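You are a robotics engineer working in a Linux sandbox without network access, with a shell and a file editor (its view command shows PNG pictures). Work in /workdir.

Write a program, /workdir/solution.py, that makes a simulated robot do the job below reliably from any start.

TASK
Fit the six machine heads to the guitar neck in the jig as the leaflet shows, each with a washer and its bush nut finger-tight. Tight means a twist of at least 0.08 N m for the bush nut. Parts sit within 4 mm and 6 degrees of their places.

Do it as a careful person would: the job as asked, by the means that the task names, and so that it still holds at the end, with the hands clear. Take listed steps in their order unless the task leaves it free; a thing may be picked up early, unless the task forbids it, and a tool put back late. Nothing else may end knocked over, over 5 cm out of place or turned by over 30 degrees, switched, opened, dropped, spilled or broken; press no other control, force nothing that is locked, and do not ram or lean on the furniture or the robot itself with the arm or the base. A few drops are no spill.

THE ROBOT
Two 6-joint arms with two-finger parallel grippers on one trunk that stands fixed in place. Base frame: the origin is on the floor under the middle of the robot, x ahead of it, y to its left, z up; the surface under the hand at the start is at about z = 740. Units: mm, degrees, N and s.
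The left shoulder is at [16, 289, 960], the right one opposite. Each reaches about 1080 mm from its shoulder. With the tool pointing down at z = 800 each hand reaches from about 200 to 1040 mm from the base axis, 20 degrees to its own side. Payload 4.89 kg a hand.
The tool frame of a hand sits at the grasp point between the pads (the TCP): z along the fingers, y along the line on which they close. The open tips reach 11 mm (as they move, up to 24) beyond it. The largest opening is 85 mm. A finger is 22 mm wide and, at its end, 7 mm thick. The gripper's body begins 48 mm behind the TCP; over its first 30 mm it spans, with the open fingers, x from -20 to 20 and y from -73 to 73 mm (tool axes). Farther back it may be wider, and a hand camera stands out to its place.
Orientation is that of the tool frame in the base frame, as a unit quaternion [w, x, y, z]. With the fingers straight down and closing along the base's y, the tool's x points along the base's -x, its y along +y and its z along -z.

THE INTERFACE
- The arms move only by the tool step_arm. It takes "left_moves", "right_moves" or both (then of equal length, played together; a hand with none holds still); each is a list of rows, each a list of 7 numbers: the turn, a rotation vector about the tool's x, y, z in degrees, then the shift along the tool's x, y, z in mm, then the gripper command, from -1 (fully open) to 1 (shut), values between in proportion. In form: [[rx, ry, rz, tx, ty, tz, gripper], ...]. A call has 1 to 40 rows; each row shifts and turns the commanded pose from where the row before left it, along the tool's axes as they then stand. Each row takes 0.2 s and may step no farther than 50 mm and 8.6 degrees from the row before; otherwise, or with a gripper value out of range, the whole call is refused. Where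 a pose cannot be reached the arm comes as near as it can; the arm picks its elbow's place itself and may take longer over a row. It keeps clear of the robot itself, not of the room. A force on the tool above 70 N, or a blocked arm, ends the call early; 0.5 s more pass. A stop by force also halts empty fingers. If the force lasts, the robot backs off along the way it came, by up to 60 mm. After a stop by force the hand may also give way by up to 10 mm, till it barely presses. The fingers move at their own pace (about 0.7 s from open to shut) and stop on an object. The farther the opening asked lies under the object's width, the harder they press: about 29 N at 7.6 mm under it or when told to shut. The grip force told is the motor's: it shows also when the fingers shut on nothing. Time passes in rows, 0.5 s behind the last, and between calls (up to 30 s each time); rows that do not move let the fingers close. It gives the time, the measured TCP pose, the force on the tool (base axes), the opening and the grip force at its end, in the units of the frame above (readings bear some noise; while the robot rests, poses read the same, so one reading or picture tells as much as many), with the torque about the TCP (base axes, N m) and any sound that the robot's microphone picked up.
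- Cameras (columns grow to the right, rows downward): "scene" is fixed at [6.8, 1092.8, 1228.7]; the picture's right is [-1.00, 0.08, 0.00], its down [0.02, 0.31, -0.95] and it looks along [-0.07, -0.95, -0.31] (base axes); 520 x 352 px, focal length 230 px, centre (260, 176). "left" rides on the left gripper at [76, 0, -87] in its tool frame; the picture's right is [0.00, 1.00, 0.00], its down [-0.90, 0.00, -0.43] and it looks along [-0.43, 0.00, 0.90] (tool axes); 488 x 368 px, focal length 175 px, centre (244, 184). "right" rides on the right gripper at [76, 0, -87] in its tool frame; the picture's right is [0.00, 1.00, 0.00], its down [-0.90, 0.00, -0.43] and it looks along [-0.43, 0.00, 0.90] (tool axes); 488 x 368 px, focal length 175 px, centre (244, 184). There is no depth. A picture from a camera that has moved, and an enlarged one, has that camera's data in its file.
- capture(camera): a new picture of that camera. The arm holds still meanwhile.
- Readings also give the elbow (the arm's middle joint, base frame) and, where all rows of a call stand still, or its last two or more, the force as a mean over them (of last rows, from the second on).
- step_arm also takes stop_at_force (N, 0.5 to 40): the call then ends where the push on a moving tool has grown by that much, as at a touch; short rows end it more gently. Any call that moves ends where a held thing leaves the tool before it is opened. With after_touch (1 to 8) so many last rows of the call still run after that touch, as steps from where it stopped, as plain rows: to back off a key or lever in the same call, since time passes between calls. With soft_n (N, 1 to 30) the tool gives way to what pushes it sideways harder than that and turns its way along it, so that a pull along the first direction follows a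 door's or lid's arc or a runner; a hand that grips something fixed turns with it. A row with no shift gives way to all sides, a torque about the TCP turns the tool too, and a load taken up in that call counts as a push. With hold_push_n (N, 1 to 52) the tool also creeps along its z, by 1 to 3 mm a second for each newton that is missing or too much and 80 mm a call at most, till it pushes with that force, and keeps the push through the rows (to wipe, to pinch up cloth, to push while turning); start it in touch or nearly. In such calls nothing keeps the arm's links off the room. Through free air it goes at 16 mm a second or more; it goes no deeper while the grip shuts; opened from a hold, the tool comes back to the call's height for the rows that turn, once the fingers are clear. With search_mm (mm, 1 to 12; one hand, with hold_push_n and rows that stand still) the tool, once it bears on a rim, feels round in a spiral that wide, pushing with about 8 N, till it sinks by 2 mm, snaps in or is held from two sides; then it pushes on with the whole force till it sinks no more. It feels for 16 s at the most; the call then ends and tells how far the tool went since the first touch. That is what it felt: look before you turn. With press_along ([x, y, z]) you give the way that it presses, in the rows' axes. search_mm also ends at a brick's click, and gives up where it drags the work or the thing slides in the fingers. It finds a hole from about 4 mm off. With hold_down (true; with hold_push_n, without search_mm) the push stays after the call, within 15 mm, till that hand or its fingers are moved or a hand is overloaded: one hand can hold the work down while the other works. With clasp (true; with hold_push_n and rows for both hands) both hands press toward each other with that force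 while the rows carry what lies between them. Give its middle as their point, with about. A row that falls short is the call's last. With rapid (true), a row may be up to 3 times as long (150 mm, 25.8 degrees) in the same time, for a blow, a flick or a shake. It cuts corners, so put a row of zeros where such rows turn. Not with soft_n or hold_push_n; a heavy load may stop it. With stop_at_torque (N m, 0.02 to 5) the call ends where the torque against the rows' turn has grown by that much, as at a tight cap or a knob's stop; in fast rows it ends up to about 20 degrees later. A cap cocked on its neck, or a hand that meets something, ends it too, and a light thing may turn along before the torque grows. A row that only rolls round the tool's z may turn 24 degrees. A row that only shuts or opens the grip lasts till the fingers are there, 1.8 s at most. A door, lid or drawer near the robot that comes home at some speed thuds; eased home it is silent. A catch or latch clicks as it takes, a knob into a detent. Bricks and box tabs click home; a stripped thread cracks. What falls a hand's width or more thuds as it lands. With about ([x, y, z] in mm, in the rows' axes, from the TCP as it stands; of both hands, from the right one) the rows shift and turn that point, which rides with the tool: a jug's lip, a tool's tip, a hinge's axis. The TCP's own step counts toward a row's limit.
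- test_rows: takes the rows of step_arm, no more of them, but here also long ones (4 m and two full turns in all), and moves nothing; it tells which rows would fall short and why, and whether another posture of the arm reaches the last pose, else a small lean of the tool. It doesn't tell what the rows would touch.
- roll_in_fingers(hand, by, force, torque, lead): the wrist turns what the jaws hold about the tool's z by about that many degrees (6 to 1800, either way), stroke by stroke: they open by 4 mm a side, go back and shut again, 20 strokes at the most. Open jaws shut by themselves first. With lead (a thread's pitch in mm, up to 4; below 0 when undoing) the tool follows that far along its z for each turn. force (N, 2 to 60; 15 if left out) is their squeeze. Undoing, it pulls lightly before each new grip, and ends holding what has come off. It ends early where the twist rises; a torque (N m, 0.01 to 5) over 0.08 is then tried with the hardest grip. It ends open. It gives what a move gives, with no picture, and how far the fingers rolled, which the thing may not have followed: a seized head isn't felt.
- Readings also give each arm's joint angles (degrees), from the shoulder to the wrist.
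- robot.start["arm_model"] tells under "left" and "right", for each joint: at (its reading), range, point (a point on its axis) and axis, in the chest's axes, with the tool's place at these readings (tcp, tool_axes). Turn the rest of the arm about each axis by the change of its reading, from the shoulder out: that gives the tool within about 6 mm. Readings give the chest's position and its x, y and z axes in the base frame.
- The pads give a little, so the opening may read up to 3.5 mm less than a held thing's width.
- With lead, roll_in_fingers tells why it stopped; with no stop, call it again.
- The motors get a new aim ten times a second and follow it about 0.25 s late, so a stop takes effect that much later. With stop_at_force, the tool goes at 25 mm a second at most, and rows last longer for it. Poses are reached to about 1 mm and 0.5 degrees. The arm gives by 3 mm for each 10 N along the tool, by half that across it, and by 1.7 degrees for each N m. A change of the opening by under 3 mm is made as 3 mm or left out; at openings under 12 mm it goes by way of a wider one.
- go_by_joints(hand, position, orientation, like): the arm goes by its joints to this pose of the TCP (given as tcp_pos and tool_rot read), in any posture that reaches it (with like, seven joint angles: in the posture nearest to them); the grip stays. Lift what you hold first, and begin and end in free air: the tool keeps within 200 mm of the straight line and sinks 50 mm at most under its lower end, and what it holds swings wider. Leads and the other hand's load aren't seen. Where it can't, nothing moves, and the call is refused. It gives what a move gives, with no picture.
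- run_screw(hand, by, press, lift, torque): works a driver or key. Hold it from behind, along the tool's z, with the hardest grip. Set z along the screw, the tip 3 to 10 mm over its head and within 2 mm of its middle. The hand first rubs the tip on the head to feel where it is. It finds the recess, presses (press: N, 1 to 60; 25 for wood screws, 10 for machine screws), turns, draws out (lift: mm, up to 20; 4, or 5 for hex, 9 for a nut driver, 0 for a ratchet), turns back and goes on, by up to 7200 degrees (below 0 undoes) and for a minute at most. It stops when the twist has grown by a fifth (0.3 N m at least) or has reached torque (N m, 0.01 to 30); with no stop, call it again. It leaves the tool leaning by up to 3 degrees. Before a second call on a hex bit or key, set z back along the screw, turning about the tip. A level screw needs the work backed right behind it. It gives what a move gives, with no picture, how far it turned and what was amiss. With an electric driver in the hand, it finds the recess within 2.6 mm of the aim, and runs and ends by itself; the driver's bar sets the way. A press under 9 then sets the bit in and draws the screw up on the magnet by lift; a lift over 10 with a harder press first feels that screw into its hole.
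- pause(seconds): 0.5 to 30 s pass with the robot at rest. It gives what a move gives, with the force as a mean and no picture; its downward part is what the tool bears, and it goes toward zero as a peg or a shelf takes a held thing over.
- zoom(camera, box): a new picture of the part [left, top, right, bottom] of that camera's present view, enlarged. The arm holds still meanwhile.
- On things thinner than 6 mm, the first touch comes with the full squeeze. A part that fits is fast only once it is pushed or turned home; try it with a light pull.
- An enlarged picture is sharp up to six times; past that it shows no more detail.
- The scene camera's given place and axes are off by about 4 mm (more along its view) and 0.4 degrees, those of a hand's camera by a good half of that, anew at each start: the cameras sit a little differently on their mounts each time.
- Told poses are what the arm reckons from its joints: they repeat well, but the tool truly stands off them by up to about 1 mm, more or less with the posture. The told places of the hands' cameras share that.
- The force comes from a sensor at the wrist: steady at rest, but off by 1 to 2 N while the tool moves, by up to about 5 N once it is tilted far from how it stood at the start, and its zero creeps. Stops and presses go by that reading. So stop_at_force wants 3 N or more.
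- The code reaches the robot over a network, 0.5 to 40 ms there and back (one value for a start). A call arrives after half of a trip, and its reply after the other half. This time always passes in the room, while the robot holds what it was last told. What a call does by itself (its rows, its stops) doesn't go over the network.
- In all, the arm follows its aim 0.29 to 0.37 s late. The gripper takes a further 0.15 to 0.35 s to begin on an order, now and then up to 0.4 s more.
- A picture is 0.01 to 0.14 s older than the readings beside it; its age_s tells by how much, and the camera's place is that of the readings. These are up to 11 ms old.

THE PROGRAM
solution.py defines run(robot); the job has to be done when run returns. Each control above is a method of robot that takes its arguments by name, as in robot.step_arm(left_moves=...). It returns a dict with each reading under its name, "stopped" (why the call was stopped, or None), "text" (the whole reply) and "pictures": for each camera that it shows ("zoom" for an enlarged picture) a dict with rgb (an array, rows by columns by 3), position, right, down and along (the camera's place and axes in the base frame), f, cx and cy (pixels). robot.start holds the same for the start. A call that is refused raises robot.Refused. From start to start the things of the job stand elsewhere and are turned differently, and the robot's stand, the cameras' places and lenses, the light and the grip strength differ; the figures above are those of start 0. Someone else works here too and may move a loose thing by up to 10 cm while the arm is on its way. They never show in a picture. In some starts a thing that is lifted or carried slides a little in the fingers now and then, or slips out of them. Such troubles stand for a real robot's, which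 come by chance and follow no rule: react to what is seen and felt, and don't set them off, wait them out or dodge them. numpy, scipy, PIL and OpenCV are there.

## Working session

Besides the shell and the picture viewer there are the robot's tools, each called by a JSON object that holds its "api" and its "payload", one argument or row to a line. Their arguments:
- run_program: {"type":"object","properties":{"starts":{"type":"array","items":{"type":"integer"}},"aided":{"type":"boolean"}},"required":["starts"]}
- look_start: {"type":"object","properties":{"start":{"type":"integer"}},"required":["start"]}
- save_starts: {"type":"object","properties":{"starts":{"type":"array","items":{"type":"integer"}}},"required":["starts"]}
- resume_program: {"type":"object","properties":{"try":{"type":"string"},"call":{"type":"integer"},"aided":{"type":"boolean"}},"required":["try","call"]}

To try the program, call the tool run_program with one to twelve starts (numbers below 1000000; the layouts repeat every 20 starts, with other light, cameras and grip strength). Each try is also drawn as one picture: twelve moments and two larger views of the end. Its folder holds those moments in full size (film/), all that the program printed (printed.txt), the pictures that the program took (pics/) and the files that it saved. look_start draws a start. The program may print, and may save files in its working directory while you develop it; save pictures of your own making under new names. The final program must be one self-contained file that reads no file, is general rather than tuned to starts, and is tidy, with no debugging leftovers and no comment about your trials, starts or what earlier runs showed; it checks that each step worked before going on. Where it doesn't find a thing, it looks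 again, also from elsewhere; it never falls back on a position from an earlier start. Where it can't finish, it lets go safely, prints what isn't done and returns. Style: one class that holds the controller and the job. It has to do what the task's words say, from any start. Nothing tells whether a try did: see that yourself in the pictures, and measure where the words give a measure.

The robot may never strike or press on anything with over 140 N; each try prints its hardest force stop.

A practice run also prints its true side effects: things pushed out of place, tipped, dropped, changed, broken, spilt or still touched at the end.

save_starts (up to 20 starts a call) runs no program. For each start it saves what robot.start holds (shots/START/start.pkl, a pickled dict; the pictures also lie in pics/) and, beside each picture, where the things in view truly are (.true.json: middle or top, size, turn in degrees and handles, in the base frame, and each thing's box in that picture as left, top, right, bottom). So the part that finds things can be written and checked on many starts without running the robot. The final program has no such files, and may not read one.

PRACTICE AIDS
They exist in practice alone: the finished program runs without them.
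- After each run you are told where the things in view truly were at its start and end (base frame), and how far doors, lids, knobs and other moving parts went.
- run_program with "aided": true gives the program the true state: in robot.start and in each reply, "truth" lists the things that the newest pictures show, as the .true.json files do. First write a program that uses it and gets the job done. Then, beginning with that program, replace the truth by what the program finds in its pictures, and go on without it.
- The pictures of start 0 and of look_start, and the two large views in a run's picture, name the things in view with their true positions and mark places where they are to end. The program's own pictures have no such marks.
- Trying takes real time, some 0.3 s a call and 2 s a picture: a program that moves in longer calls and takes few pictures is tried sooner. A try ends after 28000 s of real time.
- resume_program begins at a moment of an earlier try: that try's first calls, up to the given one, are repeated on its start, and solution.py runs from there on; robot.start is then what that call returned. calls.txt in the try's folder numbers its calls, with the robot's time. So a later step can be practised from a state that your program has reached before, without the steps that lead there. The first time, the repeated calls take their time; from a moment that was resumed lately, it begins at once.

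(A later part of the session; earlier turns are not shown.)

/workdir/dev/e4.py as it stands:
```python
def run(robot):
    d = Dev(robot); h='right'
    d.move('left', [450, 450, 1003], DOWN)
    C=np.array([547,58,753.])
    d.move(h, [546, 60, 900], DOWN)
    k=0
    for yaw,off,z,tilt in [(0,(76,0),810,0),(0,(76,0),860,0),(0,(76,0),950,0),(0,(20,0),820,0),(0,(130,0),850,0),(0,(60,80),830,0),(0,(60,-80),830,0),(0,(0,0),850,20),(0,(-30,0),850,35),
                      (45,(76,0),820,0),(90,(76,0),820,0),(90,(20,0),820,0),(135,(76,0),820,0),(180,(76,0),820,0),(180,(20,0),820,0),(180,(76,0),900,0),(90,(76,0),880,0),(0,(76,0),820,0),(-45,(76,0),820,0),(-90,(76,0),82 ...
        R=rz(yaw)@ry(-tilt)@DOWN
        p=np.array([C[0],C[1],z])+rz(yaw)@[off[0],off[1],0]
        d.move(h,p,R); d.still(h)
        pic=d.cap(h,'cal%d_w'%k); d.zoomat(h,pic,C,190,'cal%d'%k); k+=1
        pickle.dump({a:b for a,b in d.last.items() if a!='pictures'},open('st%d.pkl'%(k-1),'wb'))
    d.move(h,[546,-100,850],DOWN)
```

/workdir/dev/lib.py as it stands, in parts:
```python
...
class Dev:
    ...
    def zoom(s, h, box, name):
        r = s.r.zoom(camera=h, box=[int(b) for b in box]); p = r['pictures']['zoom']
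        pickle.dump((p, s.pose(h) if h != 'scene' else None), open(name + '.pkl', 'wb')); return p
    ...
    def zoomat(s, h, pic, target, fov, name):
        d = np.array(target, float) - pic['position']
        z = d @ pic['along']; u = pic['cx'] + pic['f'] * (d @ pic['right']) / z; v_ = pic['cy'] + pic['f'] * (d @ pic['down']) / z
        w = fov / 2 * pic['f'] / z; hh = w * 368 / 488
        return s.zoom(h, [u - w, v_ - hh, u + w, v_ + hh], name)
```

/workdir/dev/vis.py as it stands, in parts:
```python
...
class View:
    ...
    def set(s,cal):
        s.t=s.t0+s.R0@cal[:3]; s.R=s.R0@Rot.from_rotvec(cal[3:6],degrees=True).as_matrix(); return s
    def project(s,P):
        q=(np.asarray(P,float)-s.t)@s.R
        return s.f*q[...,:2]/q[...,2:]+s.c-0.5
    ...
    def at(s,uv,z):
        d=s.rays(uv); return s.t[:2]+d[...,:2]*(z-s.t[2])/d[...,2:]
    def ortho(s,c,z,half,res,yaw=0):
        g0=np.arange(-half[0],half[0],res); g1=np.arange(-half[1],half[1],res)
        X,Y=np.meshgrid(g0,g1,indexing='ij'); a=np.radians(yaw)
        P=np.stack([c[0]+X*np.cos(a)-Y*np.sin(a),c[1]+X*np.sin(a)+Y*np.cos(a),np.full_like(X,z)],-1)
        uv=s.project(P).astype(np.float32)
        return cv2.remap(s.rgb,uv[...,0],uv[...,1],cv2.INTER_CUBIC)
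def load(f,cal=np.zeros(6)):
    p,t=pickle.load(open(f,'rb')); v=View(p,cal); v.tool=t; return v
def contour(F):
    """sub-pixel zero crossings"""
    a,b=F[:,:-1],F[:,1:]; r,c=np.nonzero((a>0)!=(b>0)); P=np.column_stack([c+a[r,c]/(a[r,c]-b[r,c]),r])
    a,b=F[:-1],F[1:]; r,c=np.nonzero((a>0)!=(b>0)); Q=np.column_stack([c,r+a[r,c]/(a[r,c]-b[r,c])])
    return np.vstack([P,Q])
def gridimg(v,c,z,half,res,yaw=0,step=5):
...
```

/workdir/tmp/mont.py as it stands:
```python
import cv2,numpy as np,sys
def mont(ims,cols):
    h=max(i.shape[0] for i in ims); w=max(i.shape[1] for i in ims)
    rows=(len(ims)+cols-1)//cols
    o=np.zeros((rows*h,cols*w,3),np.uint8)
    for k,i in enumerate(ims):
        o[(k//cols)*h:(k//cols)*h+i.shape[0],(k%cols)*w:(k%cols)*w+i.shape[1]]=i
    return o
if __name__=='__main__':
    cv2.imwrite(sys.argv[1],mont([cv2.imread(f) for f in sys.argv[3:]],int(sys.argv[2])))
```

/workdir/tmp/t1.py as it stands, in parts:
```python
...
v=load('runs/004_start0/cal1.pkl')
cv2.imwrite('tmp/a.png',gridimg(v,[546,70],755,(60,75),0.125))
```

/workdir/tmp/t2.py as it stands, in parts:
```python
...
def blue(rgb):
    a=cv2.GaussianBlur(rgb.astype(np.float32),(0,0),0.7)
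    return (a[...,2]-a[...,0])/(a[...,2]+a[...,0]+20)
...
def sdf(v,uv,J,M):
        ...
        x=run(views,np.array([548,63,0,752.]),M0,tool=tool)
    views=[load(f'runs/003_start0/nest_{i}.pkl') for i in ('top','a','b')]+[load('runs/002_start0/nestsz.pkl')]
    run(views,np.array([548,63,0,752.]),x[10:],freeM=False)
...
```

```bash
cd /workdir; python3 - <<'E'
s=open('dev/lib.py').read()
s=s.replace("""        return s.zoom(h, [u - w, v_ - hh, u + w, v_ + hh], name)""","""        w = min(w, 243); hh = min(hh, 183); u = np.clip(u, w, 488 - w); v_ = np.clip(v_, hh, 368 - hh)
        return s.zoom(h, [u - w, v_ - hh, u + w, v_ + hh], name)""")
open('dev/lib.py','w').write(s)
E
cat dev/lib.py dev/e4.py > solution.py
```

```text
(no output)
```

{"api": "run_program", "payload": {
  "starts": [0],
  "aided": true
}}

```text
start 0: the program ran to its end; ended at 68 s after 91 calls; force stops 0; side effects: none; picture: runs/006_start0/film.png
truly, at the start (base frame, mm): guitar neck middle [692.0, -105.0, 779.0], turned -92.0 degrees; machine head middle [386.0, -199.0, 759.0], turned 177.0 degrees; washer middle [392.0, 129.0, 757.0], turned -90.0 degrees; machine head middle [440.0, -165.0, 759.0], turned 153.0 degrees; washer middle [392.0, 87.0, 757.0], turned -90.0 degrees; machine head middle [397.0, -285.0, 759.0], turned -164.0 degrees; washer middle [392.0, 45.0, 757.0], turned -90.0 degrees; machine head middle [409.0, -471.0, 759.0], turned -40.0 degrees; washer middle [392.0, 3.0, 757.0], turned -90.0 degrees; machine head middle [415.0, -347.0, 759.0], turned 95.0 degrees; washer middle [392.0, -39.0, 757.0], turned -90.0 degrees; machine head middle [434.0, -399.0, 759.0], turned 82.0 degrees; washer middle [392.0, -81.0, 757.0], turned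 -90.0 degrees; bush nut middle [426.0, 129.0, 753.0], turned -90.0 degrees; bush nut middle [426.0, 87.0, 753.0], turned -90.0 degrees; bush nut middle [426.0, 45.0, 753.0], turned -90.0 degrees
truly, at the end (base frame, mm): guitar neck middle [692.0, -105.0, 779.0], turned -92.0 degrees; machine head middle [386.0, -199.0, 759.0], turned 177.0 degrees; washer middle [392.0, 129.0, 757.0], turned -90.0 degrees; machine head middle [440.0, -165.0, 759.0], turned 153.0 degrees; washer middle [392.0, 87.0, 757.0], turned -90.0 degrees; machine head middle [397.0, -285.0, 759.0], turned -164.0 degrees; washer middle [392.0, 45.0, 757.0], turned -90.0 degrees; washer middle [392.0, 3.0, 757.0], turned -90.0 degrees; washer middle [392.0, -39.0, 757.0], turned -90.0 degrees; washer middle [392.0, -81.0, 757.0], turned -90.0 degrees; bush nut middle [426.0, 129.0, 753.0], turned -90.0 degrees; bush nut middle [426.0, 87.0, 753.0], turned -90.0 degrees; bush nut middle [426.0, 45.0, 753.0], turned -90.0 degrees; bush nut middle [426.0, 3.0, 753.0], turned -90.0 degrees; bush nut middle [426.0, -39.0, 753.0], turned -90.0 degrees; bush nut middle [426.0, -81.0, 753.0], turned -90.0 degrees
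right [623.  58. 860.] err [-0.9 -0.2  0. ] ang [-0.23  0.11  0.23] F [0.4, 0.5, -0.6] w 85.1 None t 8.5 []
move right [623.  58. 950.] err [ 0.3 -0.3  0.1] ang [ 0.   -0.23 -0.34] F [-0.2, 0.6, -0.1] w 85.1 None t 10.8 []
move right [567.  58. 820.] err [-0.5  0.3 -0.3] ang [0.23 0.   0.23] F [0.6, 0.6, 0.1] w 85.1 None t 13.2 []
move right [677.  58. 850.] err [ 0.4 -0.7  0.2] ang [-0.34  0.34  0.23] F [-0.5, 0.8, 0.3] w 85.1 None t 15.5 []
move right [607. 138. 830.] err [ 0.1  0.8 -0.2] ang [ 0.11 -0.46 -0.34] F [0.4, 0.4, 0.6] w 85.1 None t 17.8 []
move right [607. -22. 830.] err [0.6 0.7 0.2] ang [-0.23  0.23  0.23] F [0.3, 0.5, 0.7] w 85.1 None t 21.2 []
move right [547.  58. 850.] err [0.  0.2 0.1] ang [-0.11 -0.15 -0.02] F [-1.0, 0.2, -0.2] w 85.1 None t 24.3 []
move right [517.  58. 850.] err [0.  0.3 0.3] ang [ 0.14 -0.02 -0.44] F [-1.7, 0.5, -1.1] w 85.1 None t 26.4 []
move right [600.7 111.7 820. ] err [-0.54  0.26  0.3 ] ang [-0.11 -0.04  0.39] F [-0.1, 0.4, -0.1] w 85.1 None t 29.7 []
move right [547. 134. 820.] err [0.9 0.1 0. ] ang [-0.   -0.16  0.  ] F [0.5, 0.4, -0.1] w 85.1 None t 32.6 []
move right [547.  78. 820.] err [-0.3  0.   0.2] ang [ 0.16  0.32 -0.16] F [0.6, 0.7, -0.1] w 85.1 None t 34.7 []
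move right [493.3 111.7 820. ] err [-0.26 -0.54  0.  ] ang [-0.09 -0.21  0.08] F [0.3, 0.3, 0.1] w 85.1 None t 37.6 []
move right [471.  58. 820.] err [ 0.1  0.1 -0.3] ang [ 0.34 -0.    0.11] F [0.7, 0.5, -0.2] w 85.1 None t 40.5 []
move right [527.  58. 820.] err [ 0.1 -0.5 -0.2] ang [-0.34  0.23  0.  ] F [-0.1, 0.6, 0.0] w 85.1 None t 42.5 []
move right [471.  58. 900.] err [ 0.2  0.5 -0.3] ang [0.   0.11 0.  ] F [0.3, 0.6, 0.1] w 85.1 None t 44.8 []
move right [547. 134. 880.] err [-0.1 -0.1  1.5] ang [-0.08 -0.24  0.16] F [0.0, 0.2, 0.0] w 85.1 None t 48.9 []
move right [623.  58. 820.] err [-0.4 -0.4 -0.8] ang [ 0.11  0.34 -0.23] F [0.4, 1.0, 0.2] w 85.1 None t 53.0 []
move right [600.7   4.3 820. ] err [ 0.16  0.04 -0.3 ] ang [-0.04 -0.11 -0.18] F [0.3, 0.9, 0.3] w 85.1 None t 55.9 []
move right [547. -18. 820.] err [0.5 0.4 0.9] ang [ 0.24  0.08 -0.16] F [0.8, 0.6, -0.2] w 85.1 None t 58.8 []
move right [547.  38. 820.] err [-0.4 -0.1 -0.8] ang [-0.    0.16 -0.  ] F [0.0, 0.4, -0.2] w 85.1 None t 60.9 []
move right [503.4  -4.3 820. ] err [-0.41  0.16  0.1 ] ang [-0.1  -0.05 -0.08] F [-0.2, 0.5, 0.0] w 85.1 None t 63.6 []
move right [ 546 -100  850] err [-0.5 -0.7  0.7] ang [ 0.23 -0.11 -0.23] F [0.2, 0.8, 0.2] w 85.1 None t 68.5 []
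```

```bash
cd /workdir; cat >> dev/vis.py <<'E'
def solve(res, x, prior_w, scales, eps=None, iters=3):
    x=np.array(x,float); x0=x.copy(); prior_w=np.broadcast_to(np.asarray(prior_w,float),x.shape)
    for sc in scales:
        for _ in range(iters):
            r=res(x); J=np.column_stack([(res(x+1e-3*e)-r)/1e-3 for e in np.eye(len(x))])
            w=1/(1+(r/sc)**2)**2
            A=J.T@(J*w[:,None])+np.diag(prior_w**2+1e-6)
            x=x-np.linalg.solve(A,J.T@(w*r)+prior_w**2*(x-x0))
    return x,res(x)
E
cat > tmp/t3.py <<'E'
import sys; sys.path.insert(0,'dev'); sys.path.insert(0,'tmp')
from vis import *
from t2 import blue,sdf
def go(views,tool,J0,M0,fixz,freeM=True,lens=False,show=True,cal0=np.array([-3,-2,0,0,0,0.])):
    pts=[]
    for v in views:
        if tool:
            t,R=v.tool; v.t0=t+R@np.array([75.8,0,-86.3])
        uv=contour(blue(v.rgb)-0.0); v.set(cal0); v.f0=v.f
        d=np.abs(v.at(uv,J0[3]+1.5)-J0[:2]); uv=uv[(d[:,0]<48)&(d[:,1]<68)]
        pts.append(uv[::4])
    def one(v,uv,x,dJ=0):
        q=(uv+0.5-v.c)/v.f0; uv=v.c-0.5+q*v.f0*(1+x[18]/100+x[19]/100*(q**2).sum(1,keepdims=True))
        return sdf(v.set(x[:6]),uv,x[6:10]+dJ,x[10:18])
    res=lambda x:np.concatenate([one(v,uv,x) for v,uv in zip(views,pts)])
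    x=np.r_[cal0,J0,M0,0,0]
    pw=np.r_[[.3]*3,[3]*3,0,0,0,1e4*fixz,[1e4]*8,1e4,1e4]
    x,r=solve(res,x,pw,(4,2,1))
    pw=np.r_[[.3]*3,[3]*3,0,0,0,1e4*fixz,[1 if freeM else 1e4]*8,[0.1 if lens else 1e4]*2]
    x,r=solve(res,x,pw,(1,.5,.3))
    print('cal',x[:6],'J',x[6:10],'M',x[10:],'med',np.median(np.abs(r)))
    D=[]
    for i,(v,uv) in enumerate(zip(views,pts)):
        j,r=solve(lambda j:one(v,uv,x,j),np.zeros(4),0,(.5,.3)); D.append(j)
        if show: print('   view',i,j,np.median(np.abs(r)).round(3),len(uv))
    print('  rms',np.sqrt(np.mean(np.square(D),0)))
    return x
if __name__=='__main__':
    M0=np.array([42.5,25.8,14.2,16.2,10.3,12.3,3,1.])
    L=lambda:[load(f'runs/006_start0/cal{i}.pkl') for i in range(22)]
    J0=np.array([547.3,56.4,0.2,752.])
    go(L(),False,J0,M0,False)
    go(L(),True,J0,M0,False,show=False)
    go(L(),False,J0,M0,False,lens=True,show=False)
E
time python3 tmp/t3.py
```

```text
cal [-2.89  -1.268 -0.86   0.045 -0.096  0.236] J [547.382  56.825   0.004 752.371] M [43.043 26.015 14.406 16.383 10.446 12.417  1.992  0.903  0.     0.   ] med 0.09094183366295816
   view 0 [-0.01   0.039  0.002  0.084] 0.049 930
   view 1 [-0.004 -0.246  0.004  0.077] 0.057 913
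   view 2 [ 0.105 -0.075  0.02  -0.051] 0.052 896
   view 3 [ 0.207 -0.004 -0.012 -0.291] 0.058 844
   view 4 [-0.108  0.078 -0.032 -0.048] 0.058 599
   view 5 [-0.026  0.303  0.08  -0.242] 0.067 944
   view 6 [ 0.023  0.006 -0.047 -0.325] 0.062 945
   view 7 [-0.057  0.162 -0.022  0.051] 0.059 838
   view 8 [-0.124  0.231 -0.026  0.127] 0.086 783
   view 9 [-0.129  0.047 -0.009  0.173] 0.052 1126
   view 10 [0.234 0.05  0.031 0.054] 0.043 839
   view 11 [-0.018  0.109  0.063 -0.05 ] 0.051 848
   view 12 [0.031 0.06  0.025 0.326] 0.043 1134
   view 13 [-0.148 -0.087 -0.001  0.339] 0.056 922
   view 14 [-0.063  0.05  -0.004 -0.009] 0.087 848
   view 15 [ 0.066 -0.084  0.015  0.169] 0.046 909
   view 16 [-0.011 -0.101  0.056  0.015] 0.045 868
   view 17 [-0.146 -0.02  -0.027 -0.103] 0.046 917
   view 18 [ 0.04  -0.223  0.006 -0.092] 0.043 1131
   view 19 [-0.069  0.028  0.014 -0.18 ] 0.044 866
   view 20 [ 0.031 -0.087 -0.     0.068] 0.058 846
   view 21 [ 0.051  0.092 -0.012  0.078] 0.041 1102
  rms [0.1   0.128 0.031 0.17 ]
cal [-2.971 -1.177 -1.822 -0.1   -0.063  0.213] J [547.154  56.533   0.047 753.462] M [43.026 26.017 14.383 16.389 10.461 12.398  2.058  1.006 -0.     0.   ] med 0.11414519004555324
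  rms [0.165 0.141 0.023 0.206]
cal [-2.884 -1.449 -0.369 -0.034 -0.1    0.237] J [547.379  56.829   0.004 752.44 ] M [43.05  26.024 14.413 16.387 10.45  12.416  1.991  0.915  0.378  0.183] med 0.0899992875963731
  rms [0.109 0.131 0.025 0.175]
real	0m9.633s
user	0m14.919s
sys	0m0.124s
```

```bash
cd /workdir; cat > tmp/t4.py <<'E'
import sys,glob; sys.path.insert(0,'dev')
from vis import *
a=np.radians(25.5)
def tab(files):
    A=[];B=[];Ms=[]
    for f in files:
        v=load(f); t,R=v.tool; Ms.append(Rot.from_matrix(R.T@v.R0))
    M=Rot.concatenate(Ms).mean().as_matrix(); print(M, np.degrees(np.arctan2(-M[0,2],M[2,2])))
    for f in files:
        v=load(f); t,R=v.tool; Rt=v.R0@M.T
        A.append(np.c_[Rt,np.eye(3)]); B.append(v.t0-t)
    x=np.linalg.lstsq(np.vstack(A),np.concatenate(B),rcond=None)[0]; print(x)
    for f,a,b in zip(files,A,B):
        v=load(f); t,R=v.tool
        print(f[-14:],t,b-a@x,Rot.from_matrix(v.R0@M.T@R.T).as_rotvec(degrees=True))
tab([f'runs/006_start0/cal{i}_w.pkl' for i in range(22)]+[f'runs/003_start0/{n}_w.pkl' for n in 'h_top h_a h_b h_c saddle_top saddle_a saddle_b heel_a heel_b'.split()])
E
python3 tmp/t4.py
```

```text
[[ 0.001 -0.903 -0.43 ]
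 [ 1.     0.001  0.   ]
 [ 0.    -0.43   0.903]] 25.47054979989559
[ 75.672   0.03  -86.915   0.19    0.266  -0.787]
rt0/cal0_w.pkl [623.7  58.5 810.2] [-0.254 -0.092 -0.046] [-0.062 -0.025  0.022]
rt0/cal1_w.pkl [622.1  58.  859.8] [ 0.231 -0.192  0.141] [ 0.021 -0.015 -0.063]
rt0/cal2_w.pkl [623.1  57.7 950. ] [0.245 0.151 0.103] [-0.043  0.055  0.051]
rt0/cal3_w.pkl [566.8  58.3 819.9] [ 0.308 -0.121  0.109] [-0.093  0.049 -0.081]
rt0/cal4_w.pkl [677.1  57.4 850.1] [-0.17   0.064 -0.147] [ 0.056 -0.063  0.035]
rt0/cal5_w.pkl [607.3 138.6 830.2] [-0.079  0.265 -0.244] [-0.086  0.054  0.02 ]
rt0/cal6_w.pkl [607.4 -22.2 830. ] [-0.025 -0.121 -0.094] [-0.006 -0.027 -0.053]
rt0/cal7_w.pkl [547.1  58.1 850.1] [-0.296 -0.027  0.101] [-0.018  0.088 -0.053]
rt0/cal8_w.pkl [516.9  58.3 850. ] [ 0.016  0.086 -0.134] [ 0.058 -0.022  0.033]
rt0/cal9_w.pkl [600.3 111.8 820.3] [-0.224 -0.306  0.039] [-0.09  -0.012 -0.025]
t0/cal10_w.pkl [547.6 134.3 820.1] [ 0.069  0.002 -0.231] [-0.002  0.119 -0.043]
t0/cal11_w.pkl [546.8  77.9 820.1] [ 0.088  0.02  -0.015] [0.009 0.074 0.048]
t0/cal12_w.pkl [493.2 111.  820. ] [ 0.097 -0.076 -0.02 ] [-0.152  0.033  0.031]
t0/cal13_w.pkl [471.   58.3 819.6] [ 0.16  -0.299  0.041] [-0.027  0.052 -0.023]
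t0/cal14_w.pkl [527.   57.5 820. ] [-0.032  0.129 -0.066] [ 0.045  0.046 -0.014]
t0/cal15_w.pkl [471.3  58.6 899.8] [-0.115 -0.018  0.181] [-0.068  0.004 -0.015]
t0/cal16_w.pkl [546.7 133.9 881.5] [ 0.151  0.178 -0.139] [-0.003  0.045 -0.028]
t0/cal17_w.pkl [622.4  57.7 819.2] [ 0.012 -0.039  0.151] [-0.067  0.014  0.027]
t0/cal18_w.pkl [600.8   4.5 819.7] [ 0.024 -0.205  0.118] [-0.054  0.047  0.069]
t0/cal19_w.pkl [547.6 -17.6 820.8] [-0.195 -0.155  0.014] [ 0.039  0.031 -0.004]
t0/cal20_w.pkl [546.7  37.8 819.5] [ 0.021 -0.059  0.217] [-0.126  0.031  0.008]
t0/cal21_w.pkl [503.1  -3.9 820.1] [-0.091  0.05   0.134] [-0.074  0.015 -0.064]
t0/h_top_w.pkl [ 495.7 -398.8  850.5] [-0.101  0.184 -0.144] [-0.066 -0.057 -0.045]
art0/h_a_w.pkl [ 420.4 -363.3  859.5] [-0.036  0.151 -0.104] [-0.009  0.031  0.081]
art0/h_b_w.pkl [ 420.4 -363.3  859.5] [-0.036  0.144 -0.104] [-0.007  0.031  0.076]
art0/h_c_w.pkl [ 420.4 -363.3  859.5] [-0.036  0.151 -0.104] [-0.009  0.031  0.081]
ddle_top_w.pkl [ 608.6 -480.6  870.1] [-0.021 -0.042 -0.074] [-0.025 -0.004 -0.041]
saddle_a_w.pkl [ 492.  -479.8  894.2] [-0.117 -0.006  0.005] [-0.019 -0.032 -0.003]
saddle_b_w.pkl [ 519.1 -526.1  893.6] [ 0.232 -0.074  0.072] [-0.067  0.084 -0.012]
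0/heel_a_w.pkl [ 614.4 -370.5  887.4] [0.198 0.277 0.088] [-0.035 -0.036  0.033]
0/heel_b_w.pkl [ 638.7 -418.7  888.3] [-0.021 -0.02   0.155] [ 0.032 -0.028 -0.004]
```

```bash
cd /workdir; cat > tmp/t5.py <<'E'
import sys; sys.path.insert(0,'dev'); sys.path.insert(0,'tmp')
from vis import *
from t3 import go
from mont import mont
views=[load(f'runs/003_start0/nest_{i}.pkl') for i in ('top','a','b')]+[load('runs/002_start0/nestsz.pkl'),load('runs/003_start0/nut_a_w.pkl'),load('runs/003_start0/nest_b_w.pkl')]
x=go(views,False,np.array([547.4,58,0,752.3]),np.array([43,26,14.4,16.4,10.4,12.4,2,1]),True,freeM=False,cal0=np.array([0,0,0,0,0,0.]))
CR=np.array([-2.89,-1.268,-0.86,0.045,-0.096,0.236])
def up(f,s=2):
    im=load(f).rgb[...,::-1]; im=cv2.resize(im,None,fx=s,fy=s,interpolation=cv2.INTER_CUBIC)
    for k in range(0,488,20):
        cv2.line(im,(k*s,0),(k*s,5),(0,255,255)); cv2.putText(im,str(k),(k*s,16),0,0.35,(0,255,255))
        cv2.line(im,(0,k*s),(5,k*s),(0,255,255)); cv2.putText(im,str(k),(6,k*s+4),0,0.35,(0,255,255))
    return im
v=load('runs/003_start0/h_top.pkl',CR)
cv2.imwrite('tmp/a.png',mont([gridimg(v,[434,-399],z,(32,22),0.0625,-8) for z in (750,778)],2))
E
time python3 tmp/t5.py
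```

```text
cal [ 0.299 -2.784  7.014 -0.182  0.128  0.02 ] J [546.989  56.761   0.288 752.3  ] M [43.  26.  14.4 16.4 10.4 12.4  2.   1.   0.  -0. ] med 0.10374129019015044
   view 0 [-0.026 -0.005 -0.046  0.128] 0.048 1048
   view 1 [-0.314  0.021  0.045  0.201] 0.105 1034
   view 2 [ 0.088 -0.165  0.07  -0.13 ] 0.171 1361
   view 3 [ 0.162 -0.039 -0.027 -0.335] 0.05 824
   view 4 [ 0.878  0.207 -0.147 -0.344] 1.157 50
   view 5 [ 0.638 -0.718  0.241 -0.657] 0.307 272
  rms [0.468 0.313 0.122 0.35 ]
real	0m1.262s
user	0m1.971s
sys	0m0.127s
```

View /workdir/tmp/a.png

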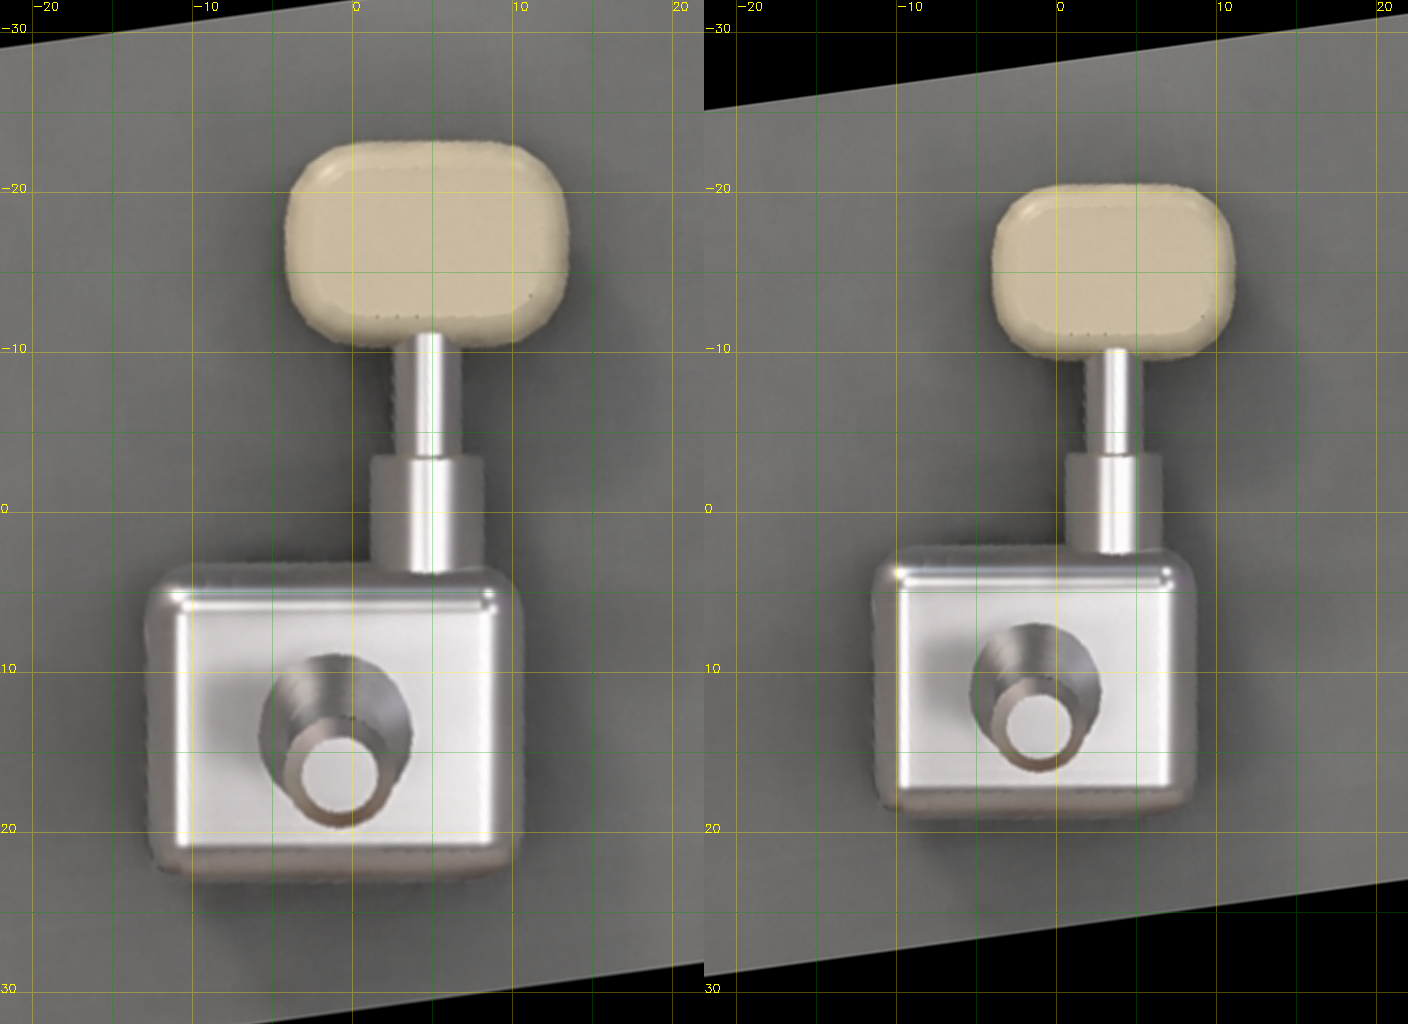

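```bash
cd /workdir; cat > tmp/t6.py <<'E'
import sys; sys.path.insert(0,'dev'); sys.path.insert(0,'tmp')
from vis import *
from mont import mont
CR=np.array([-2.89,-1.268,-0.86,0.045,-0.096,0.236]); CL=np.array([ 0.299,-2.784,7.014,-0.182,0.128,0.02])
R='runs/003_start0/'
a=gridimg(load(R+'stock_top.pkl',CL),[700,140],780,(50,80),0.2,-2)
b=gridimg(load(R+'stock_a.pkl',CL),[700,140],780,(50,80),0.2,-2)
c=gridimg(load(R+'saddle_top.pkl',CR),[546,-470],772,(50,80),0.2,0)
d=gridimg(load(R+'saddle_b.pkl',CR),[546,-470],772,(50,80),0.2,0)
e=gridimg(load(R+'heel_a.pkl',CR),[682,-370],791,(50,80),0.2,-2)
f=gridimg(load(R+'heel_b.pkl',CR),[682,-370],791,(50,80),0.2,-2)
cv2.imwrite('tmp/a.png',mont([a,b,c,d,e,f],2))
E
time python3 tmp/t6.py
```

```text
real	0m1.181s
user	0m1.212s
sys	0m0.182s
```

View /workdir/tmp/a.png

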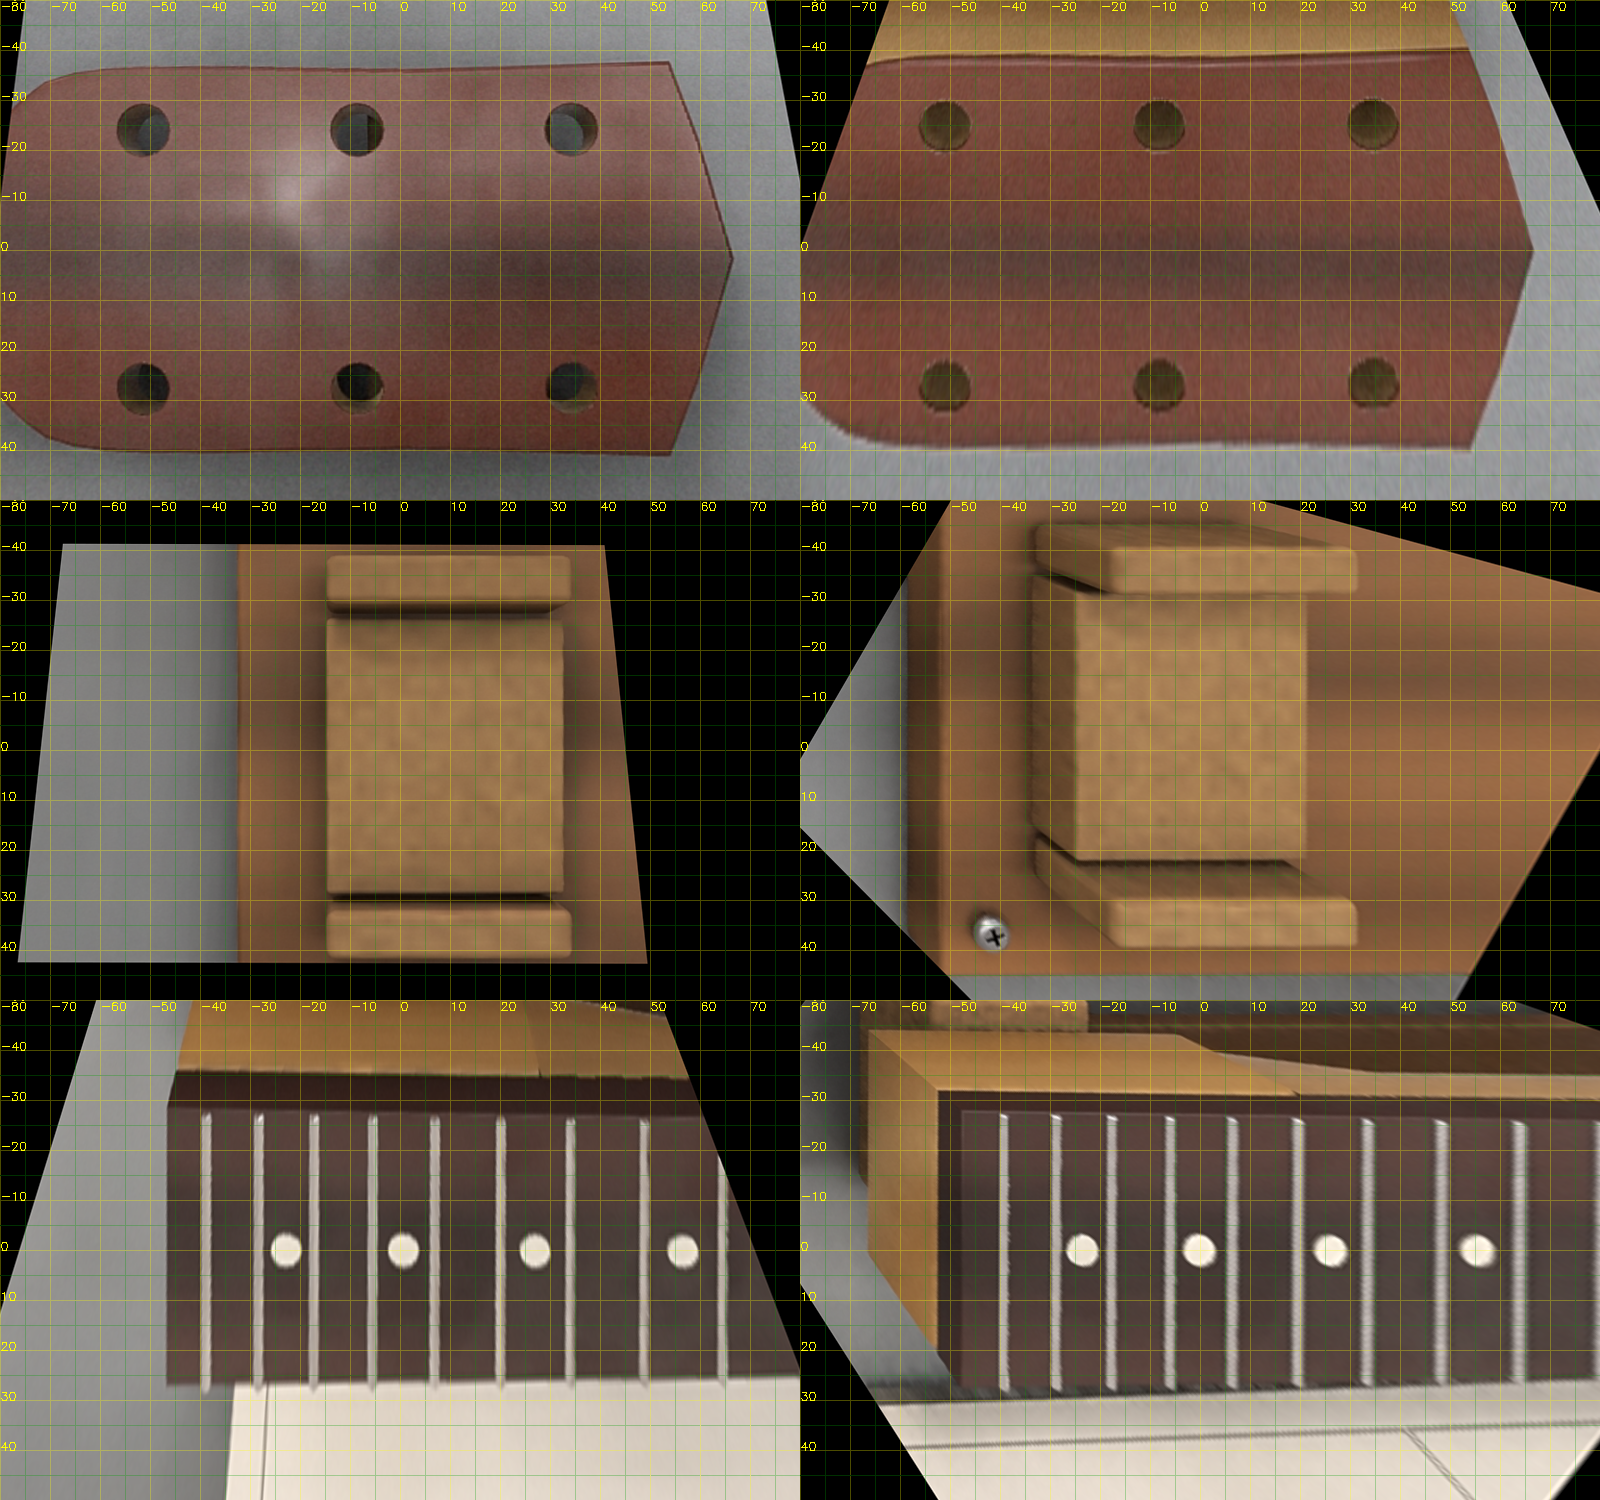

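```bash
cd /workdir; cat > tmp/t7.py <<'E'
import sys; sys.path.insert(0,'dev'); sys.path.insert(0,'tmp')
from vis import *
from mont import mont
CR=np.array([-2.89,-1.268,-0.86,0.045,-0.096,0.236]); CL=np.array([ 0.299,-2.784,7.014,-0.182,0.128,0.02])
R='runs/003_start0/'
def side(v,c,z0,z1,half,res):
    # vertical plane through c facing the camera
    d=np.array(c)-v.t[:2]; d/=np.linalg.norm(d); n=np.array([-d[1],d[0]])
    Z,S=np.meshgrid(np.arange(z1,z0,-res),np.arange(-half,half,res),indexing='ij')
    uv=v.project(np.stack([c[0]+S*n[0],c[1]+S*n[1],Z],-1)).astype(np.float32)
    o=np.ascontiguousarray(cv2.remap(v.rgb,uv[...,0],uv[...,1],cv2.INTER_CUBIC)[...,::-1]); g=o.copy()
    for z in range(int(z0),int(z1),2):
        r=int((z1-z)/res); cv2.line(g,(0,r),(o.shape[1],r),(0,255,255)); cv2.putText(o,str(z),(0,r),0,0.4,(0,255,255))
    for s in range(-int(half),int(half),2):
        cc=int((s+half)/res); cv2.line(g,(cc,0),(cc,o.shape[0]),(0,255,255)); cv2.putText(o,str(s),(cc,10),0,0.4,(0,255,255))
    return cv2.addWeighted(o,0.8,g,0.2,0)
a=gridimg(load(R+'nut_top.pkl',CL),[426,87],757.5,(10,10),0.04,0,1)
b=gridimg(load(R+'nut_a.pkl',CL),[426,87],757.5,(10,10),0.04,0,1)
c=gridimg(load(R+'nut_a.pkl',CL),[392,87],757.3,(10,10),0.04,0,1)
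d=gridimg(load(R+'nut_b.pkl',CL),[392,87],757.3,(10,10),0.04,0,1)
e=side(load(R+'nut_a.pkl',CL),[426,87],742,762,10,0.04)
f=side(load(R+'nut_a.pkl',CL),[392,87],742,762,10,0.04)
g=side(load(R+'h_b.pkl',CR),[395.5,-271.5],738,782,22,0.088)
h=side(load(R+'nut_b.pkl',CL),[426,87],742,762,10,0.04)
cv2.imwrite('tmp/a.png',mont([a,b,c,d,e,f,g,h],4))
E
time python3 tmp/t7.py
```

```text
real	0m1.588s
user	0m1.389s
sys	0m0.211s
```

View /workdir/tmp/a.png

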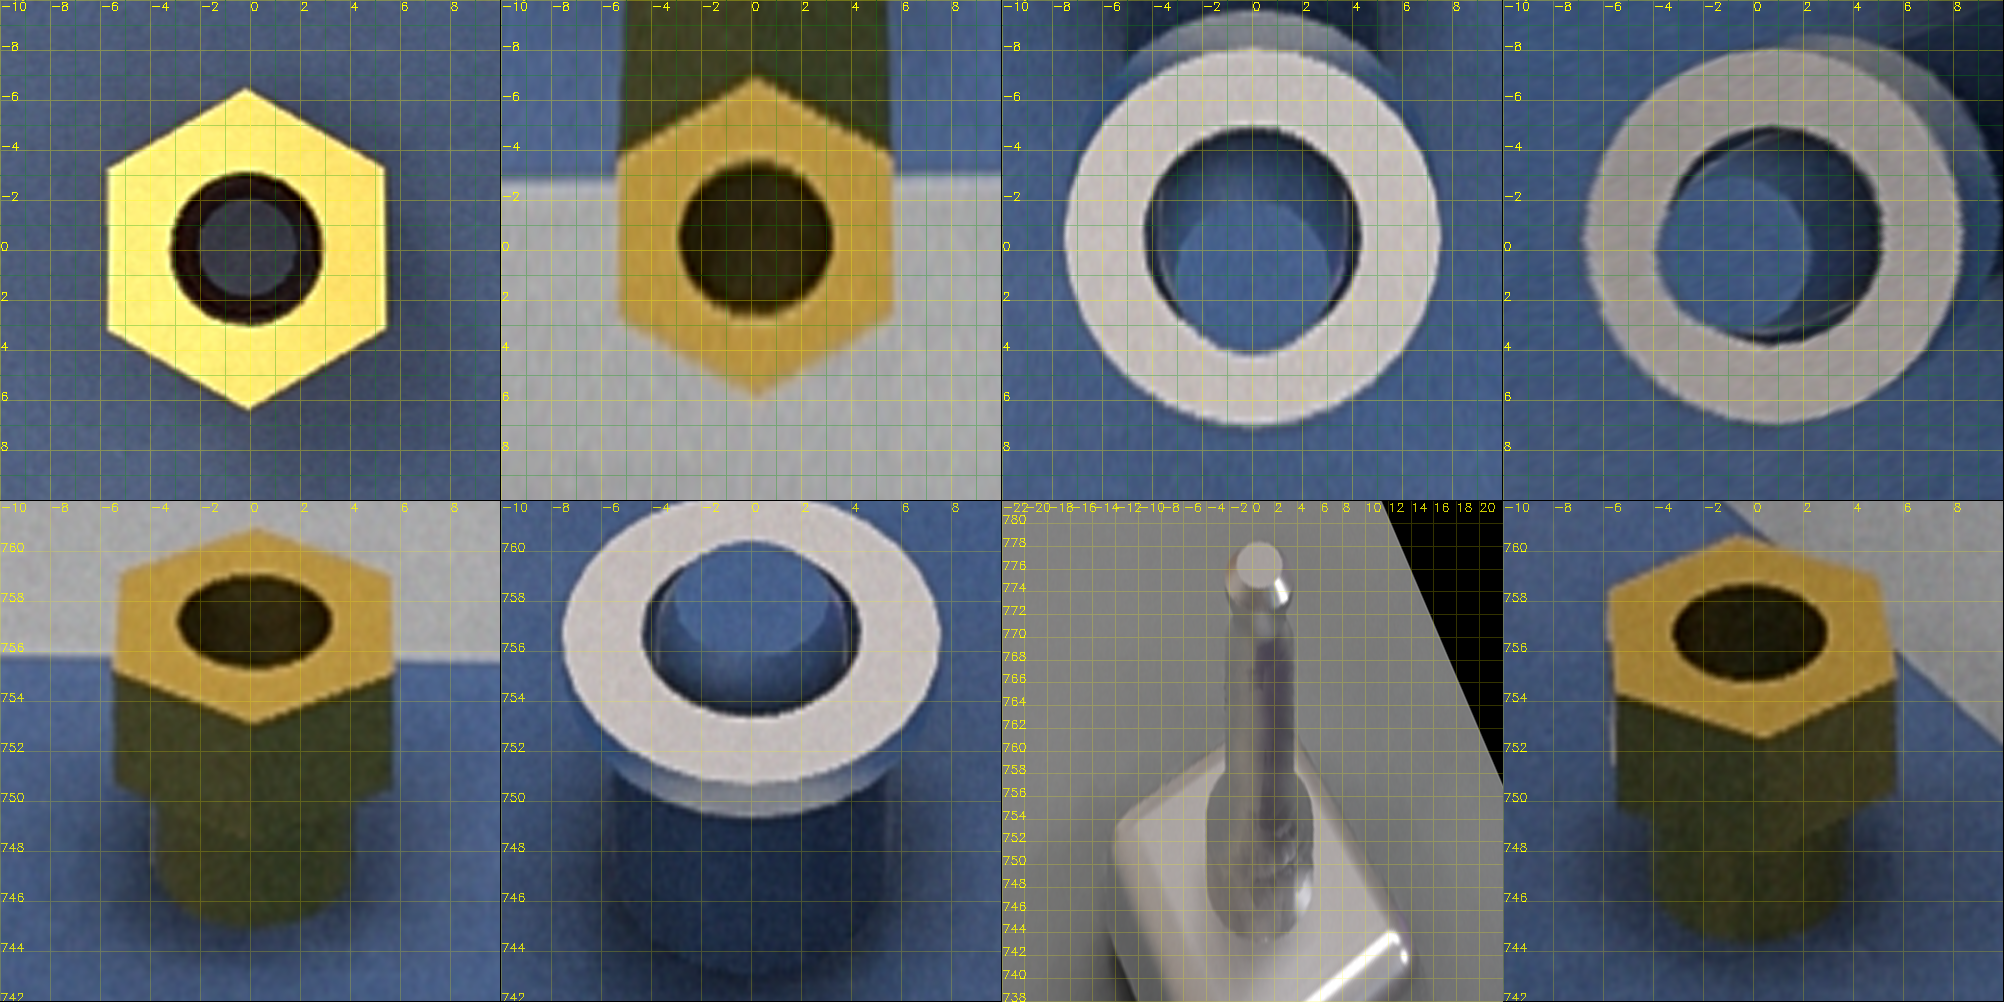

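```bash
cd /workdir; df -h . | tail -1; cat > tmp/t8.py <<'E'
import sys,json; sys.path.insert(0,'dev'); sys.path.insert(0,'tmp')
from vis import *
from mont import mont
ims=[]
for s in range(20):
    d=pickle.load(open(f'shots/{s}/start.pkl','rb'))
    v=View(d['pictures']['right'])
    o=v.ortho([620,-100],745,(300,560),2.4)
    o=np.ascontiguousarray(o[...,::-1]); cv2.putText(o,str(s),(5,20),0,0.7,(0,255,255),2)
    ims.append(o)
cv2.imwrite('tmp/a.png',mont(ims,4))
E
python3 tmp/t8.py
```

```text
/dev/vda        252G  1.6G   80G   2% /
```

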